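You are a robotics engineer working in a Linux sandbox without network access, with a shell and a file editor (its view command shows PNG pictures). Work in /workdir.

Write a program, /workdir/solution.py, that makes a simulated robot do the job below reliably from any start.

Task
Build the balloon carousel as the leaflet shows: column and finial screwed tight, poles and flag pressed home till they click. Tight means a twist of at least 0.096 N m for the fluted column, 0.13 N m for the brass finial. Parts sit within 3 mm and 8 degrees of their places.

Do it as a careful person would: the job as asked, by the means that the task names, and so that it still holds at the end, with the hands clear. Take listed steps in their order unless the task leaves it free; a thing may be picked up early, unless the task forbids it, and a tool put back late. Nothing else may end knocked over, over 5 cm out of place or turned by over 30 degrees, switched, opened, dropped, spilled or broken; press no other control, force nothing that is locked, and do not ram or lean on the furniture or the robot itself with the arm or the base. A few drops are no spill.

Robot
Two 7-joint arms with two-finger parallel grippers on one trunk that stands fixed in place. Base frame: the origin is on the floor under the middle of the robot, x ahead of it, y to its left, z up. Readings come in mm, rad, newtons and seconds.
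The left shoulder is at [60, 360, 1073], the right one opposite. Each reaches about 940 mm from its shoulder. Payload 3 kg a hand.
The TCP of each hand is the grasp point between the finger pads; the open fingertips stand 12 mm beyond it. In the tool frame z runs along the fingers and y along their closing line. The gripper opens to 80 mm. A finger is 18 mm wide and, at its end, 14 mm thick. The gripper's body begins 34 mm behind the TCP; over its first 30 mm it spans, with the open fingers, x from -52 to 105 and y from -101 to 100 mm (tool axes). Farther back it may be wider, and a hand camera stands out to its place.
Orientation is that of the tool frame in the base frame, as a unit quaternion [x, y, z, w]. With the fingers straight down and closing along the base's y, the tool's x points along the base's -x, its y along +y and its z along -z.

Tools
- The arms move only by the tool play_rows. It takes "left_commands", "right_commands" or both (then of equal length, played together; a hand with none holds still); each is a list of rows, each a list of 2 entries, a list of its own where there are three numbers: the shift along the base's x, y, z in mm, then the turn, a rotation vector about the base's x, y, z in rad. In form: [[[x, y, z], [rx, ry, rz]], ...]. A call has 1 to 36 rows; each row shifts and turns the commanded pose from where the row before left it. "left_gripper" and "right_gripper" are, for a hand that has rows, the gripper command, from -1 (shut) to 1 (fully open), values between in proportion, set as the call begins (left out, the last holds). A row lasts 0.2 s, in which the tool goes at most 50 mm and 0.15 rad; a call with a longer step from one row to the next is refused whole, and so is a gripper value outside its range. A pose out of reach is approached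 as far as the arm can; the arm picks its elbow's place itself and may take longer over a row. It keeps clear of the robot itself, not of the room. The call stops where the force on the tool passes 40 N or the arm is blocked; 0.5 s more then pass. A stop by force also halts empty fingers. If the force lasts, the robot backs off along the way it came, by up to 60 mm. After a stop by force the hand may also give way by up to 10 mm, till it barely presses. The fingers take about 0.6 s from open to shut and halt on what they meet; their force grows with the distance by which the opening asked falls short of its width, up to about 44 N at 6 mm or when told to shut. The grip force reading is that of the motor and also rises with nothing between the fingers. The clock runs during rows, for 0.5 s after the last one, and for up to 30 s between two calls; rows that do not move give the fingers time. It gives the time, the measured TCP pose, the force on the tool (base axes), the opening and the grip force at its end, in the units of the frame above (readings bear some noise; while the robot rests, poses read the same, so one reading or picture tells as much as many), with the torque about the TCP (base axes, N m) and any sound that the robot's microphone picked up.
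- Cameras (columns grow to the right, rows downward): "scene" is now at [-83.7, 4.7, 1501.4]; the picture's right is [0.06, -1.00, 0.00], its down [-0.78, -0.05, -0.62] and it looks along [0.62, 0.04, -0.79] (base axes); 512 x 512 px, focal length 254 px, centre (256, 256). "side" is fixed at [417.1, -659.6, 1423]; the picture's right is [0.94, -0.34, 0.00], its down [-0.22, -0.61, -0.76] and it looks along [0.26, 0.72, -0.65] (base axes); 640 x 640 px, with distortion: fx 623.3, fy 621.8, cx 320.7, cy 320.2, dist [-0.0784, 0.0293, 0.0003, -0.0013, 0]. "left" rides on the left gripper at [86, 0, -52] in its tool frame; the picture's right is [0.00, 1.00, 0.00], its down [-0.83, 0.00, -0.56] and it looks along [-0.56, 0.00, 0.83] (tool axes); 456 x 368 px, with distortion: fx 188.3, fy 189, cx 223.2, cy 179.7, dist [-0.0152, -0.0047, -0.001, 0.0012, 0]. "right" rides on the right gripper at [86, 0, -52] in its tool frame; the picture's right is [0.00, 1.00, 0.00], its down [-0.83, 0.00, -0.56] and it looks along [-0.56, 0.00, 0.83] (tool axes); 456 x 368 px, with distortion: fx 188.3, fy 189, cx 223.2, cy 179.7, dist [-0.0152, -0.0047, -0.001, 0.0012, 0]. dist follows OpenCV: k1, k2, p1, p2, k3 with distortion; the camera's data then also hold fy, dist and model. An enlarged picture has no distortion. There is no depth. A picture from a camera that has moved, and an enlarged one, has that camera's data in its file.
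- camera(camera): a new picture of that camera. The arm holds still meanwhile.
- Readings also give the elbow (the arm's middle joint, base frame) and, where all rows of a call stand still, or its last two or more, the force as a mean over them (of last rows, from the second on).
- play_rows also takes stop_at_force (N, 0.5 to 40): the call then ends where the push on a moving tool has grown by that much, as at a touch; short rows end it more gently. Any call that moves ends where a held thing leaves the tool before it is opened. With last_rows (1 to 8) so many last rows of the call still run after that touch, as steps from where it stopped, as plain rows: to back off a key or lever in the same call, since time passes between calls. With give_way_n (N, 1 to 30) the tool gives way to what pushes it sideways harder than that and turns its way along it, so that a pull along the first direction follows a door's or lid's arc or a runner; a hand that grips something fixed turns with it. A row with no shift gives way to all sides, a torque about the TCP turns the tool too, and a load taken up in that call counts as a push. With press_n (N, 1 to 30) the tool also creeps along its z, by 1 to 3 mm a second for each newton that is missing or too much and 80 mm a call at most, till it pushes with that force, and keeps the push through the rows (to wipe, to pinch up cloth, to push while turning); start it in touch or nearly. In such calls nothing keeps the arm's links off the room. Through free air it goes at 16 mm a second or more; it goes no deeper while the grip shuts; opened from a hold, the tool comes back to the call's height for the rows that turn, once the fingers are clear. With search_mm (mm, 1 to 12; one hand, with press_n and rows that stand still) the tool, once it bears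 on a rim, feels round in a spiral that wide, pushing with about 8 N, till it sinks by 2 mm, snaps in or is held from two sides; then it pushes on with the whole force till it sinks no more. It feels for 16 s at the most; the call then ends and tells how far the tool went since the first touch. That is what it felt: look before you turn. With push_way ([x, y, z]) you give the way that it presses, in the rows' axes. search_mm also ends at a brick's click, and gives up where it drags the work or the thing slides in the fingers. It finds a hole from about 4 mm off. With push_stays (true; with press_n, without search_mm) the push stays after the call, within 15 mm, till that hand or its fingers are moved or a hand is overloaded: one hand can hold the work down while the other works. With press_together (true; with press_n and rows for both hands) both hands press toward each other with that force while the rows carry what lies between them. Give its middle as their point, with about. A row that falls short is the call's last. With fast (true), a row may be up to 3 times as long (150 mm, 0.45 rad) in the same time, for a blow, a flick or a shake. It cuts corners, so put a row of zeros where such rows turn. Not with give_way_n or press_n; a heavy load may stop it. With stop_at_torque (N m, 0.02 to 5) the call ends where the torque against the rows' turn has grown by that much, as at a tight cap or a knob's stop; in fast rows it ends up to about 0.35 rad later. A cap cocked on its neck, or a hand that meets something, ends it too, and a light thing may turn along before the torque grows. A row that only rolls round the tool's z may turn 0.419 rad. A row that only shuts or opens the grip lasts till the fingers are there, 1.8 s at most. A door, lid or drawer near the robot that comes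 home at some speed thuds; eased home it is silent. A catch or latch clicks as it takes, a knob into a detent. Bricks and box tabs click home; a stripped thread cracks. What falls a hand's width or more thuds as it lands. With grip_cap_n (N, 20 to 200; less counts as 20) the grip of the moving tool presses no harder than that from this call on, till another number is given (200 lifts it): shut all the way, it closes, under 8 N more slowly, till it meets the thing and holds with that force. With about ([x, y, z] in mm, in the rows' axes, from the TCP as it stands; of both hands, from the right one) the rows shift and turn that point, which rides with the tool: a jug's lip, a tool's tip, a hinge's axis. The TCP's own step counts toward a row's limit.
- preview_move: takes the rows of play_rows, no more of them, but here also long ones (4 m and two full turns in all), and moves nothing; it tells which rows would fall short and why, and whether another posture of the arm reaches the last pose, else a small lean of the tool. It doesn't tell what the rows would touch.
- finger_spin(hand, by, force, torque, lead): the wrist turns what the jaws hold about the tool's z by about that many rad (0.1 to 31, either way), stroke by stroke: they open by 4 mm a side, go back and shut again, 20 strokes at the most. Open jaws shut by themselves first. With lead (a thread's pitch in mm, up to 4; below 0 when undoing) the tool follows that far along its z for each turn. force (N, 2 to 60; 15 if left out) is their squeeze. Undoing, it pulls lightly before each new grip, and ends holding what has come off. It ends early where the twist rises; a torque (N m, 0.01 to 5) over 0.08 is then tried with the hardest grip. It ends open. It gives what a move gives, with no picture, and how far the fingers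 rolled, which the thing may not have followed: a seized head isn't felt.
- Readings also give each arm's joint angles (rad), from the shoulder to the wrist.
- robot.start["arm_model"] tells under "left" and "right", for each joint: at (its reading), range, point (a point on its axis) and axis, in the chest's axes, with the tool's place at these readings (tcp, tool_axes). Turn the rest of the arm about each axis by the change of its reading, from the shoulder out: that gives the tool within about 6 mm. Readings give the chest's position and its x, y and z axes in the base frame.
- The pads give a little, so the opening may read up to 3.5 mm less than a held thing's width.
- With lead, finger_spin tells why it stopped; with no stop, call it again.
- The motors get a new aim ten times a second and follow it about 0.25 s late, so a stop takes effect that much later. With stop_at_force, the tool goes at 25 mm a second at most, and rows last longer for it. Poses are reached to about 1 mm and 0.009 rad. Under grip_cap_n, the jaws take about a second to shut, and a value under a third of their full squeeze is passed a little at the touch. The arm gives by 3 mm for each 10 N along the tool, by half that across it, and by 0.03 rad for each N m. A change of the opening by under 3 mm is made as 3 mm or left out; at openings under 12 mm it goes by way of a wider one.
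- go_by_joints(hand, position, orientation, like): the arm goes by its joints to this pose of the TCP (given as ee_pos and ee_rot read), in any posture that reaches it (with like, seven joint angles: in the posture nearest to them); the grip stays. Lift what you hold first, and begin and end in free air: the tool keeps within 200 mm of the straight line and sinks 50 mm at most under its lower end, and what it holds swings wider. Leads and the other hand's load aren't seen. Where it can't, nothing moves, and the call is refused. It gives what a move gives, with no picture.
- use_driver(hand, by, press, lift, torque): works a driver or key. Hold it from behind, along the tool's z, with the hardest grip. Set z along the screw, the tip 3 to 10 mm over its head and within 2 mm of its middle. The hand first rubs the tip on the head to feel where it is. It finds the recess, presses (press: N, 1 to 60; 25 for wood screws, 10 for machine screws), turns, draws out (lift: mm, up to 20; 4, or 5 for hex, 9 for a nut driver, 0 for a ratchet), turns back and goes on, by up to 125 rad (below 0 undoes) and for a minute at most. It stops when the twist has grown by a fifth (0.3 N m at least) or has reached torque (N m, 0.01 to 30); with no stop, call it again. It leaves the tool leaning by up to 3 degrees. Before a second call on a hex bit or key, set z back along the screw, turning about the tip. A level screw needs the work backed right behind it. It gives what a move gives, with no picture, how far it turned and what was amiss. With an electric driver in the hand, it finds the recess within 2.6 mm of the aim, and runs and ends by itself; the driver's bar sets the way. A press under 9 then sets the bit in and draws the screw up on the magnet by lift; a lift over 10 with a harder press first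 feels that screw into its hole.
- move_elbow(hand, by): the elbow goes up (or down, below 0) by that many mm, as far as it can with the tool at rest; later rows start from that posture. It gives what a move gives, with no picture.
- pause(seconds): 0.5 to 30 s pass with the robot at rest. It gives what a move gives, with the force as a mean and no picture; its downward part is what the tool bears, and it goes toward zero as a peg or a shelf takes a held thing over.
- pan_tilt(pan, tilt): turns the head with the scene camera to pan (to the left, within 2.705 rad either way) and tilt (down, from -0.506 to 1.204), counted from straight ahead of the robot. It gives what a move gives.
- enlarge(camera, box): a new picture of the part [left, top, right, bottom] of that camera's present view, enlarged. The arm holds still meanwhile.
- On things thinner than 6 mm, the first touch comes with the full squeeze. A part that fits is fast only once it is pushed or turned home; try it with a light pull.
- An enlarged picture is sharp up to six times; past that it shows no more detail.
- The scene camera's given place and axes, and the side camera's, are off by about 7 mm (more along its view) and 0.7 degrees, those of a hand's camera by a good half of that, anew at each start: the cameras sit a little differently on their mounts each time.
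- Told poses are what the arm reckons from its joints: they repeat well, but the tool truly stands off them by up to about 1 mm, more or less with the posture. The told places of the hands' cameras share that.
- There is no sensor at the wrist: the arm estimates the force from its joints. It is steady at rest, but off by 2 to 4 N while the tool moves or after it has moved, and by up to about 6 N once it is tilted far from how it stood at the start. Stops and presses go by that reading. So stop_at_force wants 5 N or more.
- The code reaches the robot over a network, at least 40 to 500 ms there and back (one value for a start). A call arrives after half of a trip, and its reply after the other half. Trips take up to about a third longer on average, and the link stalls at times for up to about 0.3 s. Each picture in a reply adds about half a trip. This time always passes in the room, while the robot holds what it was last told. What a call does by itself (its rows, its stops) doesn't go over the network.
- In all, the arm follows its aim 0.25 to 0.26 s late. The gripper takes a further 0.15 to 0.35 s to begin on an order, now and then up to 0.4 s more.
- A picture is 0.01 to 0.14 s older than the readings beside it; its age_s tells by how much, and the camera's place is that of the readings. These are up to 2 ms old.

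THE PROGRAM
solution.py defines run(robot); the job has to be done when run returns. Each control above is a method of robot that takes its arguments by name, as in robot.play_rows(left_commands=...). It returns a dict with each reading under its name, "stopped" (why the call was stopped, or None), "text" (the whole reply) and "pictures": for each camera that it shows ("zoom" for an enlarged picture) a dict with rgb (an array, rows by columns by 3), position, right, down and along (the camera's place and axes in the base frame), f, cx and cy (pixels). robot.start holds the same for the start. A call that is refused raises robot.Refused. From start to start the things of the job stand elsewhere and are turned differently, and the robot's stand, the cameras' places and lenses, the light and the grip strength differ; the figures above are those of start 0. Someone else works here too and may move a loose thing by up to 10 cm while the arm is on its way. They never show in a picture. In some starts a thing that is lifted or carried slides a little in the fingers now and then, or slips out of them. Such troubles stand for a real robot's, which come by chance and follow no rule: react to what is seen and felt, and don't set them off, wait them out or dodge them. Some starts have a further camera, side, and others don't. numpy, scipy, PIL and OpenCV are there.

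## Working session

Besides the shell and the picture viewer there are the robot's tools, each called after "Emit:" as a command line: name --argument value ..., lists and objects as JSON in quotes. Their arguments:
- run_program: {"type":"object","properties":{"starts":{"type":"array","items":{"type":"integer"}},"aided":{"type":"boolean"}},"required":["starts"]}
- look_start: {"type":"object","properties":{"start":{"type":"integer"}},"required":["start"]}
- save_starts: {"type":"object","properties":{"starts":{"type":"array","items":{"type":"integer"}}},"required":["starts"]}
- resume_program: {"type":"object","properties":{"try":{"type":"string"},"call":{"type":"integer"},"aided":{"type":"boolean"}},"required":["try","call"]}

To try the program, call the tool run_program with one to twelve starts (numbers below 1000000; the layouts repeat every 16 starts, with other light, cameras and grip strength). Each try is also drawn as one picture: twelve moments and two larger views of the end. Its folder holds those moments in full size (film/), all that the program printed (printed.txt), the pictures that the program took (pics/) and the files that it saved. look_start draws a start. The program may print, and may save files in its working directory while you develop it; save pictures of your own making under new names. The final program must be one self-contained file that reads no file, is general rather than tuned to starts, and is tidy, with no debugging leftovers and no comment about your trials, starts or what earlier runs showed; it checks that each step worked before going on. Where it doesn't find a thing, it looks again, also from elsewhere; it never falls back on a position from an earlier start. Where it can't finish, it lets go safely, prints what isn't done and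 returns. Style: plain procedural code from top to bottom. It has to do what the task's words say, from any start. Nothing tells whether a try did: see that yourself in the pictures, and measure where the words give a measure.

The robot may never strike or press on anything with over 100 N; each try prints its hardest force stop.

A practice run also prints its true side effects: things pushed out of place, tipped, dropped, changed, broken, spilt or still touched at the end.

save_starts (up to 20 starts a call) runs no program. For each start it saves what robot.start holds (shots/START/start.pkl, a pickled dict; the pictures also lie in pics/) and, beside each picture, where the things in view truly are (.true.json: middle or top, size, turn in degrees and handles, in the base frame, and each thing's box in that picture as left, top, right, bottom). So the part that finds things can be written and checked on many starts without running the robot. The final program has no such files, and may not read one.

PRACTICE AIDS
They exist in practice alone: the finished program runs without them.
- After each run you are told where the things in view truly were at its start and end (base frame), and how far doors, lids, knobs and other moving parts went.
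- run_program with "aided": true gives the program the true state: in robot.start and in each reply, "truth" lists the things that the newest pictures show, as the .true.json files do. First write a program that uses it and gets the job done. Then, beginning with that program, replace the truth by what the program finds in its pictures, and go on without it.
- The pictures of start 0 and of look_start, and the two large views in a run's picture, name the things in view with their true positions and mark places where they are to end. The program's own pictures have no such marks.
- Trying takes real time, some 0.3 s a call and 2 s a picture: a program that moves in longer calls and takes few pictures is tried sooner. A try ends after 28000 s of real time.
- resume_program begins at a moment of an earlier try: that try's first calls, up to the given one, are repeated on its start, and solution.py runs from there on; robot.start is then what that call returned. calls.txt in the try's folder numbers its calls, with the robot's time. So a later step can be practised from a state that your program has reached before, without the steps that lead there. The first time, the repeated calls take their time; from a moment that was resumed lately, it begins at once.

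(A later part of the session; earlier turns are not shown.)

```bash
cd /workdir; cat src/g_take.py
```

```text
# ---------------------------------------------------------------- planning how to take a part

# the height at which the jaws take a part, its width there, and the height that the fingertips have to stay over
GRIPS = dict(base=(48, 8, 43.5), column=(115, 5.4, 104), pole=(110, 5.8, 31), balloon=(35, 30.4, 2),
             canopy=(32, 23.8, 27.5), finial=(8, 24.8, 2), flag=(12, 13.9, 2))
FALLEN_GRIPS = dict(column=((85, 55, 25), 23.6), pole=((108, 80, 45), 5.8))
SKIM = 1.6  # how close to the table the fingertips come
SQUEEZE = dict(balloon=25)
PITCHES = np.arange(-4, 5) * 0.2
YAWS = np.arange(24) * np.pi / 12


def floor_of(name):
    """The height of a part's lowest point, or of what it rests on if that seems higher."""
    return lowest(kind_of(name), things[name]) - min(drop_of(name, things[name]), 0)


def tip_depth(pitch):
    """How far under the TCP the fingertips are."""
    return 12 * np.cos(pitch) + 9 * np.abs(np.sin(pitch))


def grasps(name, skews):
    """Poses of the tool from which a part can be taken with level jaws, and what goes with them."""
    kind, (place, axes) = kind_of(name), things[name]
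    *heights, width, clearance = GRIPS[kind]
    if tilt(axes) < 0.2:
        yaws = heading(axes) + np.array([0, np.pi]) if kind == "flag" else YAWS
    else:
        (heights, width), clearance = FALLEN_GRIPS.get(kind, (heights, width)), SKIM
        yaws = np.arctan2(axes[1, 2], axes[0, 2]) + grid([0, np.pi], skews).sum(1)
    yaw, pitch, height = grid(yaws, [0] if kind == "flag" and tilt(axes) < 0.2 else PITCHES, heights).T
    points = place + np.outer(height, axes[:, 2])
    points[:, 2] = np.maximum(points[:, 2], floor_of(name) + clearance + tip_depth(pitch))
    top = balls_at(kind, things[name]) @ [0, 0, 1, 1]
    return dict(tool=(points, about(2, yaw) @ about(1, pitch) @ FINGERS_DOWN), height=height, width=width,
                opening=width + 13, hover=max(38, top.max() - points[:, 2].min() + 33))


def among_pegs(tool, opening):
    """For many poses of the tool, whether a fingertip is down where the pegs of a board may stand."""
    tips = place_points(tool, grid([-9, 9], np.array([-1, 1]) * (opening / 2 + 12), [12]))
    return ((on_map(state["boards"], tips) > 0) & (tips[..., 2] < state["table"] + PEG_TOP)).any(-1)


def slant_of(held):
    """The angle between a held part's axis and the fingers; zero if it hangs straight from them."""
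    return np.arctan2(held[1][..., 0, 2], -held[1][..., 2, 2])


def sight_costs(tool, points):
    """For many poses of the tool, the cost of a poor view of the carousel and of a point on it."""
    top = top_piece()[0]
    eyes, axes = compose(tool, (CAMERA_AT, CAMERA_AXES))
    rim = (things[top][0] + key_of(top) + ring(62, 0, 16) - eyes[:, None]) @ axes
    shown = (np.abs(rim[..., :2]) < rim[..., 2:] * [1.1, 0.9]).all(-1).mean(-1)
    steep = unit(eyes - points)[:, 2] > 0.96
    return np.where(shown < 0.3, np.inf, 2 * (1 - shown) + 1.5 * hidden(eyes, points, {top}) + steep)


def rank_goals(hand, held, opening, goals, skip):
    """For a part held in some way, the posture from which to lower it to each of its goals, and its cost."""
    tool = compose(goals["poses"], invert(held))
    joints, costs = rank_descents(hand, tool, goals["hover"], opening, skip)
    if "entries" in goals:
        costs += sight_costs(raised(tool, goals["hover"][:, None]), goals["entries"])
    return joints, costs + goals["costs"]


def plan_grasp(name, goals, skews):
    """The hand, the grasp and the posture that best suit both taking a part and bringing it to one of its goals."""
    ways = grasps(name, skews)
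    held = compose(invert(ways["tool"]), things[name])
    slants = slant_of(held).round(1)
    best, upright = dict(cost=np.inf), "entries" in goals or name == "base"
    for hand in HANDS:
        joints, costs = rank_descents(hand, ways["tool"], ways["hover"], ways["opening"], [other(hand)])
        costs += whim(costs) + 6 * np.abs(held[1][:, 1, 2]) + 1.5 * among_pegs(ways["tool"], ways["opening"])
        if upright:
            costs += np.where(np.abs(slants) < 1.65, 2 * np.abs(slants) + (slants != 0), np.inf)
        tried = []
        for choice in cheapest(costs, 99):
            hold = (slants[choice], ways["height"][choice]) if upright else choice
            if costs[choice] < best["cost"] and hold not in tried and len(tried) < 16:
                tried.append(hold)
                one = (held[0][choice], held[1][choice])
                cost = costs[choice] + rank_goals(hand, one, ways["opening"], goals, [other(hand), name])[1].min()
                if cost < best["cost"]:
                    best = dict(cost=cost, hand=hand, choice=choice, joints=joints[choice], opening=ways["opening"])
    return best if np.isfinite(best["cost"]) else None


# ---------------------------------------------------------------- taking a part

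def steer(robot, hand, tool, point=np.zeros(3)):
    """Move the tool to a pose, and true up the place of a point that rides with it."""
    aim = tool[0] + tool[1] @ point
    reply = move(robot, hand, tool, step=10)
    for _ in range(3):
        miss = aim - place_points(tool_pose(hand), point[None])[0]
        if reply["stopped"] or np.linalg.norm(miss * [1, 1, 0.4]) < 0.35:
            break
        reply = shift(robot, hand, miss)
    if reply["stopped"]:
        raise Setback(reply["stopped"])


def lower(robot, hand, depth, force=7):
    """Go straight down, ever slower, till the tool is pushed back; tells how much of the depth is left."""
    goal, before, left = tool_pose(hand)[0][2] - depth, np.inf, depth
    for limit in range(force, force + 4):  # the arm's own friction can pass for a touch
        steps = np.linspace(3.5, 1.2, int(np.clip(left / 2.35 + 1, 1, 36)))
        play(robot, hand, [[-step * UP, np.zeros(3)] for step in steps * left / steps.sum()], stop_at_force=limit)
        left = tool_pose(hand)[0][2] - goal
        if left < 1.2 or before - left < 1 or state["reading"][f"{hand}_force"][2] > 0.6 * limit:
            break
        before = left
    return left


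def lift(robot, hand, height):
    reply = shift(robot, hand, height * UP, step=10)
    if reply["stopped"]:
        raise Setback(reply["stopped"])


def descend(robot, hand, name, tool, hover, beyond=0):
    """Bring the fingers straight down by a part; by going some way beyond, they feel for the table."""
    steer(robot, hand, raised(tool, hover))
    if lower(robot, hand, tool_pose(hand)[0][2] - tool[0][2] + beyond) > 3 + beyond:
        raise Setback(f"the fingers met something over the {name}")
    if state["reading"]["stopped"] or beyond:
        lift(robot, hand, 1.5 if state["reading"]["stopped"] else beyond)


def locate(views, name):
    """See whether a loose part is where it is thought to be; tells how far it is from there."""
    kind, before = kind_of(name), things[name]
    mark_sight(views, name)
    pose, sure = settle_pose(views, name, before)
    if sure * min(1.0, float(colour_score(views, name, pose))) ** 0.5 < 0.36:
        pose, sure = search(views, name, before[0] + before[1] @ key_of(kind) + grid(*[np.arange(-30, 31, 3)] * 3))
    if sure < 0.36:
        state["lost_at"] = before[0]
        raise Setback(f"the {name} is not where it was")
    things[name] = pose
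    set_base(things["base"])
    ends = on_axis(0, length_of(kind), 2)
    return np.linalg.norm(place_points(pose, ends) - place_points(before, ends), axis=1).max()


def look_closely(robot, name):
    """Measure a loose part from two sides."""
    middle = things[name][0] + things[name][1][:, 2] * length_of(kind_of(name)) / 2
    hand, views = "left" if middle[1] > 0 else "right", []
    take_turn(robot, hand)
    for bearing, lean in ((-0.8, 0.55), (0.6, 0.35)):
        if aim_camera(robot, hand, middle, 200, bearing * np.sign(middle[1]), lean, name):
            views.append(snap_part(robot, hand, name, things[name], 25))
    if views:
        locate(views, name)


def pick_up(robot, name, goals, skews=(0,)):
    """Take a part, in a way that suits its goals, without lifting it yet; tells whether there is such a way."""
    for _ in range(4):
        plan = plan_grasp(name, goals, skews)
        if not plan:
            return False
        hand, standing = plan["hand"], tilt(things[name][1]) < 0.2
        take_turn(robot, hand)
        grip(robot, hand, plan["opening"])
        if not travel(robot, hand, plan["joints"]):
            state["doubt"] += 1
        elif (locate([snap_part(robot, hand, name, things[name], 14)], name) < 6
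              and standing == (tilt(things[name][1]) < 0.2)):
            break
    else:
        raise Setback(f"the hand does not get over the {name}")
    ways = grasps(name, skews)
    tool, height = tuple(part[plan["choice"]] for part in ways["tool"]), ways["height"][plan["choice"]]
    descend(robot, hand, name, tool, ways["hover"], 0 if standing else 5)
    width = grip(robot, hand, 0, grip_cap_n=SQUEEZE.get(kind_of(name), 200))
    if state["reading"]["stopped"] or not max(1.2, ways["width"] - 6) < width < ways["width"] + 5:
        state["lost_at"] = things[name][0]
        raise Setback(f"the fingers missed the {name}")
    place, axes = compose(invert(tool_pose(hand)), things[name])
    grasped = place + axes[:, 2] * height
    if abs(slant_of((place, axes))) < 0.1:  # the pads' grooves set it straight
        axes = about(2, heading(axes)) @ np.diag([1.0, -1.0, -1.0])
        grasped[0] = 0
    load.update(name=name, hand=hand, pose=(grasped * [1, 0, 1] - axes[:, 2] * height, axes), width=width,
                height=height, opening=ways["opening"], hover=ways["hover"], origin=things[name], failures=0)
    if name != "base":
        del things[name]
    return True


def load_pose():
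    return compose(tool_pose(load["hand"]), load["pose"])


def still_held():
    """Whether a part is still between the jaws; if it has gone, its last place is noted."""
    if load and opening_of(load["hand"]) < max(0.9, load["width"] - 4.5):
        state["lost_at"] = load_pose()[0]
        load.clear()
    return bool(load)


def check_load():
    name = load["name"]
    if not still_held():
        raise Setback(f"the {name} slipped out of the fingers")


def hangs_straight():
    return abs(slant_of(load["pose"])) < 0.03


def fit_load(view, swung):
    """The pose at which a view best shows the held part, which may have slid or swung; and how sure that is."""
    name, kind, frame = load["name"], kind_of(load["name"]), view["tool"][1]
    reach, swings = (25, np.arange(-4, 5) * 0.08) if swung else (10, [0])
    skews, give = (swings, 0.1) if kind == "balloon" else ([0], 0.03)  # only a round thing sits askew between the pads
    if hangs_straight() and not swung:
        ways, spread = frame.T[1:] * [[0.15], [1]], [0.4, 0.5, 3, 0.02, 0.03, 0.05]
    else:
        ways, spread = (frame @ CAMERA_AXES).T[:2] * [[0.3], [0.6]], [2, 0.5, 2, give, 0.1, give]
    turns = turn(grid(swings, skews) @ [LEVEL[1], np.cross(LEVEL[1], load["pose"][1][:, 2])])
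    poses = [compose(view["tool"], compose((np.zeros(3), axes), load["pose"])) for axes in turns]
    moved = sorted((slide([view], kind, pose, [name], ways, reach) for pose in poses), key=surety)[-3:]
    found = [fit([view], kind, pose, [name], spread, frame, load["height"], (3, 2.5, 2, 1.5, 1, 0.6, 0.4))
             for pose in (poses[len(poses) // 2], *(pose for pose, _ in moved))]
    return max((found[0][0], found[0][1] + 0.02), *found[1:], key=surety)


def look_at_load(robot):
    """Measure how the part sits in the fingers."""
    for margin, enough in ((10, 0.48), (25, 0.33)):
        check_load()
        view = snap_part(robot, load["hand"], load["name"], load_pose(), margin)
        pose, sure = fit_load(view, False)
        if sure < 0.66 or not hangs_straight():
            pose, sure = max((pose, sure + 0.08), fit_load(view, True), key=surety)
        if sure > enough:
            load["pose"] = compose(invert(view["tool"]), pose)
            return
        grip(robot, load["hand"], 0)
    check_load()
    raise Setback(f"the {load['name']} does not sit well in the fingers")


def carry(robot, goals):
    """Bring the held part over the handiest of its goals; tells which that is, or None if none can be reached."""
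    joints, costs = rank_goals(load["hand"], load["pose"], load["opening"], goals, [])
    costs += whim(costs)
    choice = next((choice for choice in cheapest(costs, 8) if travel(robot, load["hand"], joints[choice])), None)
    check_load()
    return choice


def release(robot):
    """Open the jaws and draw the hand up and away."""
    hand, opening, hover = load["hand"], load["opening"], load["hover"]
    load.clear()
    grip(robot, hand, opening)
    lift(robot, hand, hover)


def free_spots(around, reach, room, skip):
    """Places on the bare table round a point, and what it costs that they have less room than wished."""
    spots = np.r_[around[:2], state["table"]] + grid(*[np.arange(-reach, reach + 1, 10)] * 2, [0])
    taken = (state["heights"] > 0) | (MAP_X[:, None] < state["front"]) | (MAP_X[:, None] > state["back"] - 40)
    edge = on_map(ndimage.distance_transform_edt(~taken & (MAP_Y < state["wall"] - 60)) * CELL, spots)
    balls = known_balls(skip)
    gap = (cdist(spots[:, :2], balls[:, :2]) - balls[:, 3]).min(1)
    return spots, np.minimum(edge, gap), np.maximum(room - gap, 0) / 15


def far_apart(spots, costs, count, distance):
    """The cheapest few spots that lie some way from each other."""
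    picks = []
    for choice in cheapest(costs, 600):
        if len(picks) < count and all(np.linalg.norm(spots[choice] - spots[pick]) > distance for pick in picks):
            picks.append(choice)
    return picks


def spare_goals(name, pose):
    """Free places near the robot where a part can be laid as it lies, with its top toward the robot."""
    kind, wish = kind_of(name), np.array([630, 0.6 * pose[0][1], state["table"]])
    spots, gap, costs = free_spots(wish, 200, 130, [name])
    need = 20 + max(length_of(kind) / 2, radius_of(kind))
    costs += np.linalg.norm(spots - wish, axis=1) / 80 + np.maximum(need - gap, 0)
    spot, swing = grid(far_apart(spots, costs, 4, 50), YAWS[::2]).T
    spot, axes = spot.astype(int), about(2, swing) @ pose[1]
    places = spots[spot] - axes[:, :, 2] * [1, 1, 0] * length_of(kind) / 2
    places[:, 2] += pose[0][2] - lowest(kind, pose) + 5
    return dict(poses=(places, axes), hover=30, costs=costs[spot] + 4 * axes[:, 0, 2])


def lay_down(robot, *choices):
    """Put the held part down at the first set of goals that can be reached, or else where it is."""
    for goals in choices:
        if carry(robot, goals) is not None:
            break
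    lower(robot, load["hand"], lowest(kind_of(load["name"]), load_pose()) - state["table"] + 1, 6)
    things[load["name"]] = load_pose()
    state["lost_at"] = load_pose()[0]
    release(robot)


def put_back(robot):
    """Put the held part where it came from, or else on a free place."""
    place, axes = raised(load["origin"], 4)
    origin = dict(poses=(place[None], axes[None]), hover=25, costs=0)
    lay_down(robot, origin, spare_goals(load["name"], load["origin"]))


def plan_push(name):
    """Pushes with shut fingers, drawn at random, that would bring a part out into the open; and their costs."""
    balls, dice, count = balls_at(kind_of(name), things[name]), state["dice"], 8000
    middle = np.average(balls[:, :3], 0, balls[:, 3] ** 3)
    spots, gap, costs = free_spots(middle, 60, 130, [name])
    ways = (spots - middle) * [1, 1, 0]
    others, lengths = obstacles("left", middle, 180, [name, "right"]), np.linalg.norm(ways, axis=1)
    room = [ball_gap(balls + share * np.pad(ways, [(0, 0), (0, 1)])[:, None], others) for share in np.arange(9) / 8]
    usable = (np.min(room, 0) > min(room[0][0] - 1.5, 3)) & (lengths > 30) & (lengths < 66) & (gap > 8)
    costs += np.maximum(45 - gap, 0) / 5 + np.linalg.norm(spots[:, :2] - [630, 0.6 * middle[1]], axis=1) / 80
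    if not usable.any():
        return None
    spot = dice.choice(np.flatnonzero(usable), count)
    extent = (np.linalg.norm(balls[:, :3] - middle, axis=1) + balls[:, 3]).max()
    skew, aside, back = dice.uniform([-0.5, -9, 10], [0.5, 9, extent + 9], (count, 3)).T
    face = about(2, np.arctan2(ways[spot, 1], ways[spot, 0]) + skew)
    pitch, flip = dice.choice([0, 0, -0.4, 0.4, -0.8, 0.8], count), dice.choice([-np.pi / 2, np.pi / 2], count)
    places = middle - unit(ways[spot]) * back[:, None] - 14 * face[..., 0] + aside[:, None] * face[..., 1]
    places[:, 2] = floor_of(name) + SKIM + tip_depth(pitch)
    axes = face @ about(2, flip) @ about(1, pitch) @ FINGERS_DOWN
    places += axes[..., 2] * [-12, -12, 0]
    strokes = ways[spot] + unit(ways[spot]) * back[:, None]
    costs = costs[spot] + back / 8 + 2 * np.abs(skew) + np.abs(aside) / 4 + np.abs(pitch)
    for share in np.arange(9) / 8:
        good = np.flatnonzero(np.isfinite(costs))
        if len(good):
            tool = (places[good] + share * strokes[good], axes[good])
            costs[good[hand_gap("left", tool, 0, ["right", name] if share else ["right"]) < 3]] = np.inf
    picks = cheapest(costs, 600)
    return dict(tool=(places[picks], axes[picks]), strokes=strokes[picks], ways=ways[spot[picks]], costs=costs[picks])


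def push_out(robot, name):
    """Push a part that the jaws don't get round; tells whether there is a way to."""
    pushes, hover, plans = plan_push(name), grasps(name, (0,))["hover"], []
    for hand in HANDS if pushes and len(pushes["costs"]) else ():
        (places, axes), skip = pushes["tool"], [other(hand)]
        joints, costs = rank_descents(hand, (places, axes), hover, 0, skip)
        costs += pushes["costs"] + rank_descents(hand, (places + pushes["strokes"], axes), hover, 0, [*skip, name])[1]
        plans += [(costs[choice], hand, choice, joints[choice]) for choice in cheapest(costs, 3)]
    for _, hand, choice, joints in sorted(plans, key=lambda plan: plan[0]):
        take_turn(robot, hand)
        grip(robot, hand, 0)
        if travel(robot, hand, joints):
            stroke = pushes["strokes"][choice]
            descend(robot, hand, name, tuple(part[choice] for part in pushes["tool"]), hover, 5)
            shift(robot, hand, stroke, step=5, stop_at_force=14)
            shift(robot, hand, -5 * unit(stroke))
            lift(robot, hand, hover)
            things[name] = (things[name][0] + 0.85 * pushes["ways"][choice], things[name][1])
            return True
    return False
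```

```bash
cd /workdir; cat src/i_finish.py; cat src/c_vision.py
```

```text
# ---------------------------------------------------------------- making the parts fast

THREADS = dict(column=(1.25, 18.5, 0.096), finial=(1.0, 37.5, 0.13))  # pitch, turn that runs it down, twist asked for
STROKE, STROKES = 0.2, 12
UPRIGHT_GRIPS = dict(column=(105.3, 24.6), pole=(105, 5.8), finial=(14.5, 24.8), flag=(14.5, 13.9))


def come_down_on(robot, name, yaws=YAWS, swing=0.0):
    """Bring open jaws straight down round a fitted part, ready to turn by some angle; tells which hand it is."""
    height, width = UPRIGHT_GRIPS[kind_of(name)]
    hover, ways = length_of(kind_of(name)) - height + 26, []
    places, axes = np.tile(things[name][0] + height * UP, (len(yaws), 1)), about(2, yaws) @ FINGERS_DOWN
    for hand in HANDS:
        joints, costs = rank_descents(hand, (places, axes), hover, width + 13, [name, other(hand)])
        costs += (np.abs(joints[:, 6] - sense_of(hand) * swing / 2 - arms[hand]["range"][6].mean()) / 2) ** 4
        costs += np.linalg.norm(tool_pose(hand)[0] - places[0]) / 200 + whim(costs)
        ways += [(costs[choice], hand, choice, joints[choice]) for choice in cheapest(costs, 3)]
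    for _, hand, choice, joints in sorted(ways, key=lambda way: way[0]):
        take_turn(robot, hand)
        grip(robot, hand, width + 13)
        arrived = travel(robot, hand, joints)
        if arrived and not gauge(robot, hand, name):
            inspect(robot, hand, name)
            arrived = travel(robot, hand, joints)
        if arrived:
            tool = (np.r_[look_at_tip(robot, hand, name)[:2], things[name][0][2] + height], axes[choice])
            steer(robot, hand, raised(tool, hover))
            if lower(robot, hand, hover) > 3:
                raise Setback(f"the fingers met something over the {name}")
            steer(robot, hand, tool)
            return hand
    raise Setback(f"the hand does not get over the {name}")


def come_away(robot, hand, name):
    """Open the jaws round a fitted part, draw the hand up and look at the part."""
    height, width = UPRIGHT_GRIPS[kind_of(name)]
    grip(robot, hand, width + 13)
    lift(robot, hand, length_of(kind_of(name)) - height + 26)
    inspect(robot, hand, name)


def run_down(robot, hand, name):
    """Spin the part between the jaws down its thread till the twist rises."""
    lead, turns, _ = THREADS[name]
    (place, axes), wrist, height, total = tool_pose(hand), joints_of(hand)[6], height_of(name), 0.0
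    for _ in range(8):
        text = note(robot.finger_spin(hand=hand, by=13, force=20, torque=0.1, lead=lead))["text"]
        total += sum(map(float, re.findall(r"fingers rolled: *(-?[\d.]*\d)", text)))
        shift(robot, hand, np.zeros(3), sense_of(hand) * (joints_of(hand)[6] - wrist) * UP)
        sunk = min(total * lead / (2 * np.pi), height)
        set_seat(name, height - sunk)
        steer(robot, hand, (place - sunk * UP, axes))
        if "rose to the torque" in text or total > turns + 12:
            break


def tighten(robot, hand, name):
    """Turn the part on in short strokes with the hardest grip; tells a twist that it took in three of them.

    The twist is the drop of the torque's reading as the jaws open, which leaves out the arm's own friction.
    The jaws slip before a thread comes to harm.
    """
    twists, width = [0.0] * 3, UPRIGHT_GRIPS[name][1]
    for _ in range(STROKES):
        if grip(robot, hand, 0, grip_cap_n=200) < width - 5 or state["reading"]["stopped"]:
            break
        strained = shift(robot, hand, np.zeros(3), -STROKE * UP)[f"{hand}_ft_torque"][2]
        grip(robot, hand, width + 8)
        twists = sorted([*twists, strained - state["reading"][f"{hand}_ft_torque"][2]])[1:]
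        if twists[0] > 1.55 * THREADS[name][2]:
            break
    return twists[0]


def screw_tight(robot, name):
    """Screw a part down and tight, with some twist to spare."""
    twist = 0.0
    for spare in (1.3, 1.2, 1.1, 1.0):
        hand = come_down_on(robot, name, swing=-STROKE * STROKES)
        run_down(robot, hand, name)
        twist = max(twist, tighten(robot, hand, name))
        come_away(robot, hand, name)
        if height_of(name) > 2.2:
            inspect(robot, hand, name, from_here=False)
        if height_of(name) > 2.2:
            twist = 0.0
        if twist > spare * THREADS[name][2]:
            return
    raise Setback(f"the {name} does not get tight")


def press_home(robot, name):
    """Press a pole or the flag down till it clicks; the flag's pennant is first turned the way the leaflet shows."""
    def swing():
        return np.clip(wrap(pennant_heading() - heading(things[name][1])), -1.6, 1.6) if name == "flag" else 0.0

    presses = 0
    for _ in range(7):
        if state["clicked"] or (presses > 1 and height_of(name) < 1):
            return
        yaws = heading(things[name][1]) + np.array([0, np.pi]) if name == "flag" else YAWS
        hand = come_down_on(robot, name, yaws, swing())
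        grip(robot, hand, 0, grip_cap_n=200)
        angle, before = swing(), tool_pose(hand)[1]
        shift(robot, hand, np.zeros(3), angle * UP)
        set_seat(name, height_of(name), tool_pose(hand)[1] @ before.T @ things[name][1])
        if abs(angle) < 0.3:
            press(robot, hand)
            presses += 1
        come_away(robot, hand, name)
    if not state["clicked"]:
        raise Setback(f"the {name} does not click")


# ---------------------------------------------------------------- the job

STEPS = ("column", *POLES, *BALLOONS, "canopy", "finial", "flag")
PATIENCE = 8  # how often one step may go wrong


def fit_part(robot, name):
    """Do one step of the leaflet, from wherever it was left."""
    kind = kind_of(name)
    if name in seats:
        hand = "left" if things[name][0][1] > 0 else "right"
        take_turn(robot, hand)
    else:
        if not load:
            fetch(robot, name)
        hand = load["hand"]
        put_on(robot, name)
    inspect(robot, hand, name)
    if kind in THREADS:
        screw_tight(robot, name)
    elif kind in ("pole", "flag"):
        press_home(robot, name)
    set_seat(name, 0)


def back_off(robot):
    """Get the hands up from the work. A part is put back if it is held out of turn or has failed to go on twice."""
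    note(robot.pause(seconds=1))
    if load:
        grip(robot, load["hand"], 0)
        load["failures"] += 1
    if load.get("name") == "base":
        load.clear()
    still_held()
    for hand in HANDS:
        if tool_pose(hand)[0][2] - state["table"] < 260:
            if not holds(hand):
                grip(robot, hand, min(80, opening_of(hand) + 13))
            shift(robot, hand, 45 * UP, step=10)
    if still_held() and (load["failures"] > 1 or load["name"] != state["step"]):
        put_back(robot)


def finish(robot):
    """Put back what is still held and draw both arms back."""
    if still_held():
        put_back(robot)
    for hand in HANDS:
        park(robot, hand)


def run(robot):
    begin(robot)
    todo, attempt, failures = list(STEPS), 0, 0
    while todo and failures < PATIENCE:
        try:
            if attempt:
                back_off(robot)
            take_stock(robot, attempt)
            if not seats and not load:
                bring_base_near(robot)
                clear_the_way(robot)
            while todo:
                state["step"] = todo[0]
                fit_part(robot, todo[0])
                todo.pop(0)
                failures, state["doubt"] = 0, 0.0
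        except Exception as trouble:
            print(f"Looking again: {trouble}.")
            attempt, failures = attempt + 1, failures + 1
            state["doubt"] += 0.7
    for step in (back_off, finish) if todo else (finish,):
        try:
            step(robot)
        except Exception as trouble:
            print(f"While drawing back: {trouble}.")
    print("Not done: " + ", ".join(todo) if todo else "The carousel is built.")


# ---------------------------------------------------------------- pictures

def make_view(hand, picture, opening):
    """A picture with its camera's pose and the pose of the tool that carries the camera."""
    axes = turn(turn_vector(np.stack([picture["right"], picture["down"], picture["along"]], 1)))
    told = (np.array(picture["position"], float), axes)
    return dict(hand=hand, rgb=picture["rgb"], f=picture["f"], told=told, opening=opening,
                centre=np.array([picture["cx"], picture["cy"]]) - 0.5,
                tool=compose(told, invert((CAMERA_AT, CAMERA_AXES))))


def camera_pose(view, offset=None):
    """Where the camera truly is: its told pose, corrected by how it sits on its mount."""
    offset = state["offset"][view["hand"]] if offset is None else offset
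    return compose(view["told"], (offset[:3], turn(offset[3:])))


def project(view, points, offset=None):
    """Pixels and depths of points."""
    eye, axes = camera_pose(view, offset)
    seen = (points - eye) @ axes
    depth = np.maximum(seen[..., 2], 1.0)
    return seen[..., :2] / depth[..., None] * view["f"] + view["centre"], depth


def in_frame(view, pixels, border=3):
    height, width = view["rgb"].shape[:2]
    return ((pixels > border) & (pixels < [width - 1 - border, height - 1 - border])).all(-1)


def lookup(image, pixels):
    """Values at the nearest pixels."""
    column = np.clip(np.rint(pixels[..., 0]), 0, image.shape[1] - 1).astype(int)
    row = np.clip(np.rint(pixels[..., 1]), 0, image.shape[0] - 1).astype(int)
    return image[row, column]


def balance_white(views):
    """The table is grey and fills most of these pictures: its colour gives the camera's cast."""
    pixels = np.concatenate([view["rgb"][::4, ::4].reshape(-1, 3) for view in views]) + 1.0
    chroma = np.log(pixels[:, [0, 2]] / pixels[:, [1]])
    counts, reds, blues = np.histogram2d(*chroma.T, bins=100, range=[(-0.5, 0.5)] * 2)
    counts = ndimage.gaussian_filter(counts, 1.2)
    peaks = np.argwhere((counts == ndimage.maximum_filter(counts, 5)) & (counts > 0.35 * counts.max()))
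    red, blue = peaks[np.argmax(peaks[:, 1] - peaks[:, 0])]  # walls and paper are warmer than the table
    grey = np.linalg.norm(chroma - [reds[red] + 0.005, blues[blue] + 0.005], axis=1) < 0.04
    return np.median(pixels[grey], 0)


def balanced(view, blur):
    return cv2.GaussianBlur((view["rgb"] / state["white"][view["hand"]]).astype(np.float32), (0, 0), blur)


def colour_mask(view, colour):
    """The pixels of a view that have a named colour."""
    if "colours" not in view:
        hue, strength, light = cv2.split(cv2.cvtColor(balanced(view, 0.7), cv2.COLOR_RGB2HSV))
        hue = (hue + 60) % 360 - 60

        def having(low, high, least, most=1.1):
            return (hue > low) & (hue < high) & (strength > least) & (strength < most)

        view["colours"] = dict(
            table=(strength < 0.05) & (light > 0.3), cream=having(15, 75, 0.055, 0.3) & (light > 0.35),
            red=having(-16, 5, 0.3), mahogany=having(5, 18, 0.2), wood=having(27, 36, 0.4, 0.68),
            brass=having(24, 52, 0.58) | having(37, 52, 0.48), yellow=having(38, 52, 0.47),
            green=having(108, 150, 0.22), teal=having(160, 198, 0.2), blue=having(207, 236, 0.25),
            tinted=strength > 0.3)
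    return view["colours"][colour]


def gradients(view):
    """Slopes of the picture's three colours along its rows and columns, in units of its grain."""
    if "slopes" not in view:
        image = np.log(balanced(view, 1.0) + 0.2)
        slopes = [cv2.Sobel(image, cv2.CV_32F, *order, ksize=3) / 8 for order in ((1, 0), (0, 1))]
        grain = np.percentile(np.sqrt((slopes[0] ** 2 + slopes[1] ** 2).sum(2)), 30)
        view["slopes"] = [slope / (0.012 + 2 * grain) for slope in slopes]
    return view["slopes"]


def edge_strength(right, down, normal):
    """How much of an edge with this normal the slopes show."""
    across = right * normal[..., :1] + down * normal[..., 1:]
    along = right * normal[..., 1:] - down * normal[..., :1]
    return np.maximum(np.sqrt((across ** 2).sum(-1)) - 1.2 * np.sqrt((along ** 2).sum(-1)), 0)


def edge_maps(view):
    """For each pixel and twelve directions, how surely an edge runs there."""
    if "edges" not in view:
        right, down = gradients(view)
        xx, xy, yy = (right * right).sum(2), (right * down).sum(2), (down * down).sum(2)
        maps = []
        for angle in np.arange(12) * np.pi / 12:
            c, s = float(np.cos(angle)), float(np.sin(angle))
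            across = np.abs(c * c * xx + 2 * c * s * xy + s * s * yy)
            strength = np.maximum(np.sqrt(across) - 1.5 * np.sqrt(np.abs(xx + yy - across)), 0)
            maps.append((255 * strength / (strength + 1)).astype(np.uint8))
        view["edges"] = np.stack(maps, 2)
    return view["edges"]


# ---------------------------------------------------------------- what a part looks like

def outline(kind, eye, spacing):
    """Points and directions of the lines that a part shows to an eye, all in the part's frame."""
    shape = SHAPES[kind]
    radius, height, drawn = np.array(shape["profile"], float).T
    step_r, step_z = np.diff(radius), np.diff(height)
    distance, bearing = np.hypot(eye[0], eye[1]), np.arctan2(eye[1], eye[0])
    points, ways = [], []

    def add_line(start, end):
        count = int(round(np.linalg.norm(end - start) / spacing))
        share = (np.arange(count)[:, None] + 0.5) / max(count, 1)
        points.append(start + share * (end - start))
        ways.append(np.tile(unit(end - start), (count, 1)))

    def add_circle(x, y, z, r, keep):
        rim = ring(r, z, max(12, int(2 * np.pi * r / min(spacing, 0.6 * r))))
        rim = rim[keep(rim[:, :2] @ eye[:2] / r)]
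        points.append(rim + [x, y, 0])
        ways.append(np.cross(UP, rim) / r)

    def faces_eye(i, toward):
        return step_z[i] * (toward - radius[i]) - step_r[i] * (eye[2] - height[i]) > 0

    for i in range(1, len(radius) - 1):
        convex = step_r[i - 1] * step_z[i] - step_z[i - 1] * step_r[i] > 0

        def shows(toward):
            below, above = faces_eye(i - 1, toward), faces_eye(i, toward)
            return ((below != above) & convex) | (below & above & bool(drawn[i]))

        add_circle(0, 0, height[i], radius[i], shows)
        if step_z[i] > 0:
            cosine = (radius[i] + step_r[i] / step_z[i] * (eye[2] - height[i])) / max(distance, 1e-6)
            for side in (-1, 1) if abs(cosine) < 1 else ():
                angle = bearing + side * np.arccos(cosine)
                out = np.array([np.cos(angle), np.sin(angle), 0])
                add_line(radius[i] * out + height[i] * UP, radius[i + 1] * out + height[i + 1] * UP)
    for x, y, z, r, way in shape["circles"]:
        if way * (eye[2] - z) > 0.25 * np.linalg.norm(eye):
            add_circle(x, y, z, r, lambda toward: np.ones(len(toward), bool))
    if kind == "flag":
        add_line(PENNANT[0], PENNANT[1])
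        add_line(PENNANT[1], PENNANT[2])
    points, ways = np.concatenate(points), np.concatenate(ways)
    free = ~behind_solid(kind, eye, points, -0.3)
    return points[free], ways[free]


def behind_solid(kind, eye, points, margin):
    """Which points a part hides from an eye, all in the part's frame."""
    rays = eye - points
    flat = np.maximum((rays[:, :2] ** 2).sum(1), 1e-6)
    nearest = -(points[:, :2] * rays[:, :2]).sum(1) / flat
    half = (radius_of(kind) + 1) / np.sqrt(flat)
    ends = np.sort((np.array([0, length_of(kind)]) - points[:, 2:]) / (rays[:, 2:] + 1e-9), 1)
    first = np.clip(np.maximum(nearest - half, ends[:, 0]), 0.6 / np.linalg.norm(rays, axis=1), 1)
    last = np.clip(np.minimum(nearest + half, ends[:, 1]), first, 1)
    shares = np.concatenate([np.linspace(first, last, 20, axis=1), np.clip(nearest, first, last)[:, None]], 1)
    path = points[:, None] + shares[..., None] * rays[:, None]
    return (np.hypot(path[..., 0], path[..., 1]) < radius_at(kind, path[..., 2]) + margin).any(1)


def hand_boxes(opening):
    """The hand as boxes in the tool frame, each as its lowest and its highest corner."""
    gap = opening / 2
    boxes = [((-9, gap, -10), (9, gap + 14, 12)), ((-10.5, gap + 3, -34), (10.5, gap + 27, -10))]
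    boxes += [((a[0], -b[1], a[2]), (b[0], -a[1], b[2])) for a, b in boxes]
    boxes += [((-20, -102, -60), (20, 102, -34)), ((-31, -102, -100), (31, 102, -52)),
              ((-53, -30, -84), (-20, 30, -45)), ((20, -9, -92), (90, 9, -58)), ((76, -14, -82), (114, 14, -44))]
    return np.array(boxes, float)


def behind_fingers(tool, opening, eye, points):
    """Which points the hand hides from its own camera."""
    start, rays = (eye - tool[0]) @ tool[1], (points - eye) @ tool[1]
    boxes = hand_boxes(opening)[:5] + [[-1, -0.8, -1], [1, 0.8, 1]]
    shares = (boxes - start) / (rays[..., None, None, :] + 1e-9)
    enter, leave = shares.min(-2).max(-1), shares.max(-2).min(-1)
    return ((enter < leave) & (enter < 1) & (leave > 0)).any(-1)


def visible(view, points, skip=()):
    """Which points neither the hand, a board nor another known part hides."""
    eye = camera_pose(view)[0]
    free = ~behind_fingers(view["tool"], view["opening"], eye, points) & (points[:, 2] > ground(points) - 2)
    rays = unit(points - eye)
    for name, (place, axes) in things.items():
        kind = kind_of(name)
        middle = place + axes[:, 2] * length_of(kind) / 2 - eye
        bound = np.hypot(length_of(kind) / 2, radius_of(kind))
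        near = free & (middle @ middle - (rays @ middle) ** 2 < bound ** 2)
        if name not in skip and near.any():
            margin = -0.3 if kind in ("base", "canopy") else 0.5
            free[near] = ~behind_solid(kind, (eye - place) @ axes, (points[near] - place) @ axes, margin)
    return free


def seen_edges(view, kind, pose, skip):
    """The edges that a part at a pose would show in a view: points, pixels, normals and pixels per mm."""
    eye = (camera_pose(view)[0] - pose[0]) @ pose[1]
    spacing = {"base": 2.5, "canopy": 2.5, "column": 1.6, "pole": 1.5, "balloon": 1.1}.get(kind, 0.7)
    points, ways = outline(kind, eye, min(spacing, 4 * np.linalg.norm(eye - key_of(kind)) / view["f"]))
    points, ways = place_points(pose, points), ways @ pose[1].T
    pixels, depth = project(view, points)
    along = unit(project(view, points + 0.1 * ways)[0] - pixels)
    keep = in_frame(view, pixels)
    keep[keep] = visible(view, points[keep], skip)
    return points[keep], pixels[keep], along[keep][:, ::-1] * [1, -1], view["f"] / depth[keep]


def match_edges(view, kind, pose, skip, reach):
    """Each expected edge point with the nearest edge in the picture, looked for within a reach."""
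    points, pixels, normals, scale = seen_edges(view, kind, pose, skip)
    if len(points) < 8:
        return None
    span = max(2.0, reach * float(scale.mean()))
    steps = np.arange(-int(span) - 2, int(span) + 3)
    spots = (pixels[:, None] + steps[:, None] * normals[:, None]).astype(np.float32)
    right, down = [cv2.remap(slope, spots, None, cv2.INTER_LINEAR) for slope in gradients(view)]
    strength = edge_strength(right, down, normals[:, None])
    before, at, after = strength[:, :-2], strength[:, 1:-1], strength[:, 2:]
    sure = at ** 2 / (at ** 2 + 1) * ((at >= before) & (at > after))
    best = (np.arange(len(points)), (sure * np.sqrt(at) ** 0.5 * np.exp(-(steps[1:-1] / span) ** 2)).argmax(1))
    bend = np.minimum(before[best] - 2 * at[best] + after[best], -1e-6)
    miss = steps[1:-1][best[1]] + np.clip((before[best] - after[best]) / (2 * bend), -0.5, 0.5)
    return dict(view=view, points=points, normals=normals, scale=scale, sure=sure[best], miss=miss / scale,
                aim=(pixels * normals).sum(1) + miss, grain=np.hypot(0.5 / scale, 0.15))


def surety(finding):
    """A finding is a pose and how sure it is."""
    return finding[1]


def slide(views, kind, pose, skip, ways, reach):
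    """Shift a pose along two directions to where its edges best meet the pictures'; also tell how well they do."""
    step = reach / 14
    shifts = grid(*[np.arange(-14, 15) * step] * 2) @ ways
    total, count = np.zeros(len(shifts)), 20
    for view in views:
        points, _, normals, scale = seen_edges(view, kind, pose, skip)
        if len(points) >= 8:
            size = 2 * int(0.5 * step * scale.mean()) + 1
            layer = np.rint(np.arctan2(normals[:, 1], normals[:, 0]) * 12 / np.pi).astype(int) % 12
            pixels = np.rint(project(view, points + shifts[:, None])[0]).astype(int)
            pixels = np.clip(pixels, 0, np.array(view["rgb"].shape[1::-1]) - 1)
            low, high = pixels.min((0, 1)), pixels.max((0, 1)) + 1
            maps = cv2.dilate(edge_maps(view)[low[1]:high[1], low[0]:high[0]], np.ones((size, size), np.uint8))
            total += maps[pixels[..., 1] - low[1], pixels[..., 0] - low[0], layer].sum(1) / 255
            count += len(points)
    total = total / count - 0.02 * np.linalg.norm(shifts, axis=1) / reach
    return (pose[0] + shifts[total.argmax()], pose[1]), total.max()


def spin(views, kind, pose):
    """Turn a part about its own axis to where the pictures show its telltale colour, if they show it at all."""
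    colour, points, face = TELLTALES[kind]
    angles = np.linspace(-1, 1, 181) * (np.pi / 4 if kind == "canopy" else np.pi)
    poses, score = (pose[0], pose[1] @ about(2, angles)), -0.03 * np.abs(angles)
    for view in views:
        share = lookup(colour_mask(view, colour), project(view, place_points(poses, points))[0]).mean(-1)
        if share.max() > 0.4:
            score += (share - 0.3) * (0.15 + np.abs(poses[1][..., face] @ unit(camera_pose(view)[0] - pose[0])))
    return pose[0], poses[1][score.argmax()]


def fit(views, kind, pose, skip, spread, frame=LEVEL, pivot=None, reaches=(2.5, 1.5, 1.0, 0.6, 0.4), riders=()):
    """Fit a part's edges, and those of any parts that ride on it, to the pictures' edges.

    The spread tells how far the part may shift along and turn about the axes of a frame, at a pivot on its own axis.
    Returns the pose and the share of its edges that the pictures bear out.
    """
    if kind in TELLTALES:
        pose = spin(views, kind, pose)
    middle = UP * (key_of(kind) if pivot is None else pivot)
    place, axes = pose[0] + pose[1] @ middle, pose[1]
    stiffness = np.diag(1 / np.asarray(spread, float) ** 2)
    moved, support = np.zeros(6), 0.0
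    for reach in reaches:
        now = (place - axes @ middle, axes)
        bodies = [(kind, now, skip)] + [(kind_of(name), compose(now, seat), [name]) for name, seat in riders]
        found = [match_edges(view, *body, reach) for view in views for body in bodies]
        found = [match for match in found if match]
        if not found:
            return pose, 0.0
        slopes = []
        for match in found:
            eye, camera = camera_pose(match["view"])
            seen = (match["points"] - eye) @ camera
            normal = match["normals"]
            pull = np.column_stack([normal, -(normal * seen[:, :2]).sum(1) / seen[:, 2]]) @ camera.T
            slopes.append(np.concatenate([pull @ frame, np.cross(match["points"] - place, pull) @ frame], 1))
        slopes = np.concatenate(slopes)
        miss, sure, grain = [np.concatenate([match[key] for match in found]) for key in ("miss", "sure", "grain")]
        change = np.zeros(6)
        for width in (0.8 * reach, 0.5 * reach, 0.3 * reach, 0.3 * reach):
            left = miss - slopes @ change
            weight = sure / (1 + left ** 2 / (width ** 2 + grain ** 2)) ** 2 / grain ** 2 * 25 * len(found) / len(miss)
            change = np.linalg.solve((slopes.T * weight) @ slopes + stiffness,
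                                     (slopes.T * weight) @ miss - stiffness @ moved)
        support = float(np.mean(sure * np.exp(-((miss - slopes @ change) / (2.5 * grain)) ** 2)))
        moved += change
        place, axes = place + frame @ change[:3], turn(frame @ change[3:]) @ axes
    return (place - axes @ middle, axes), support
```

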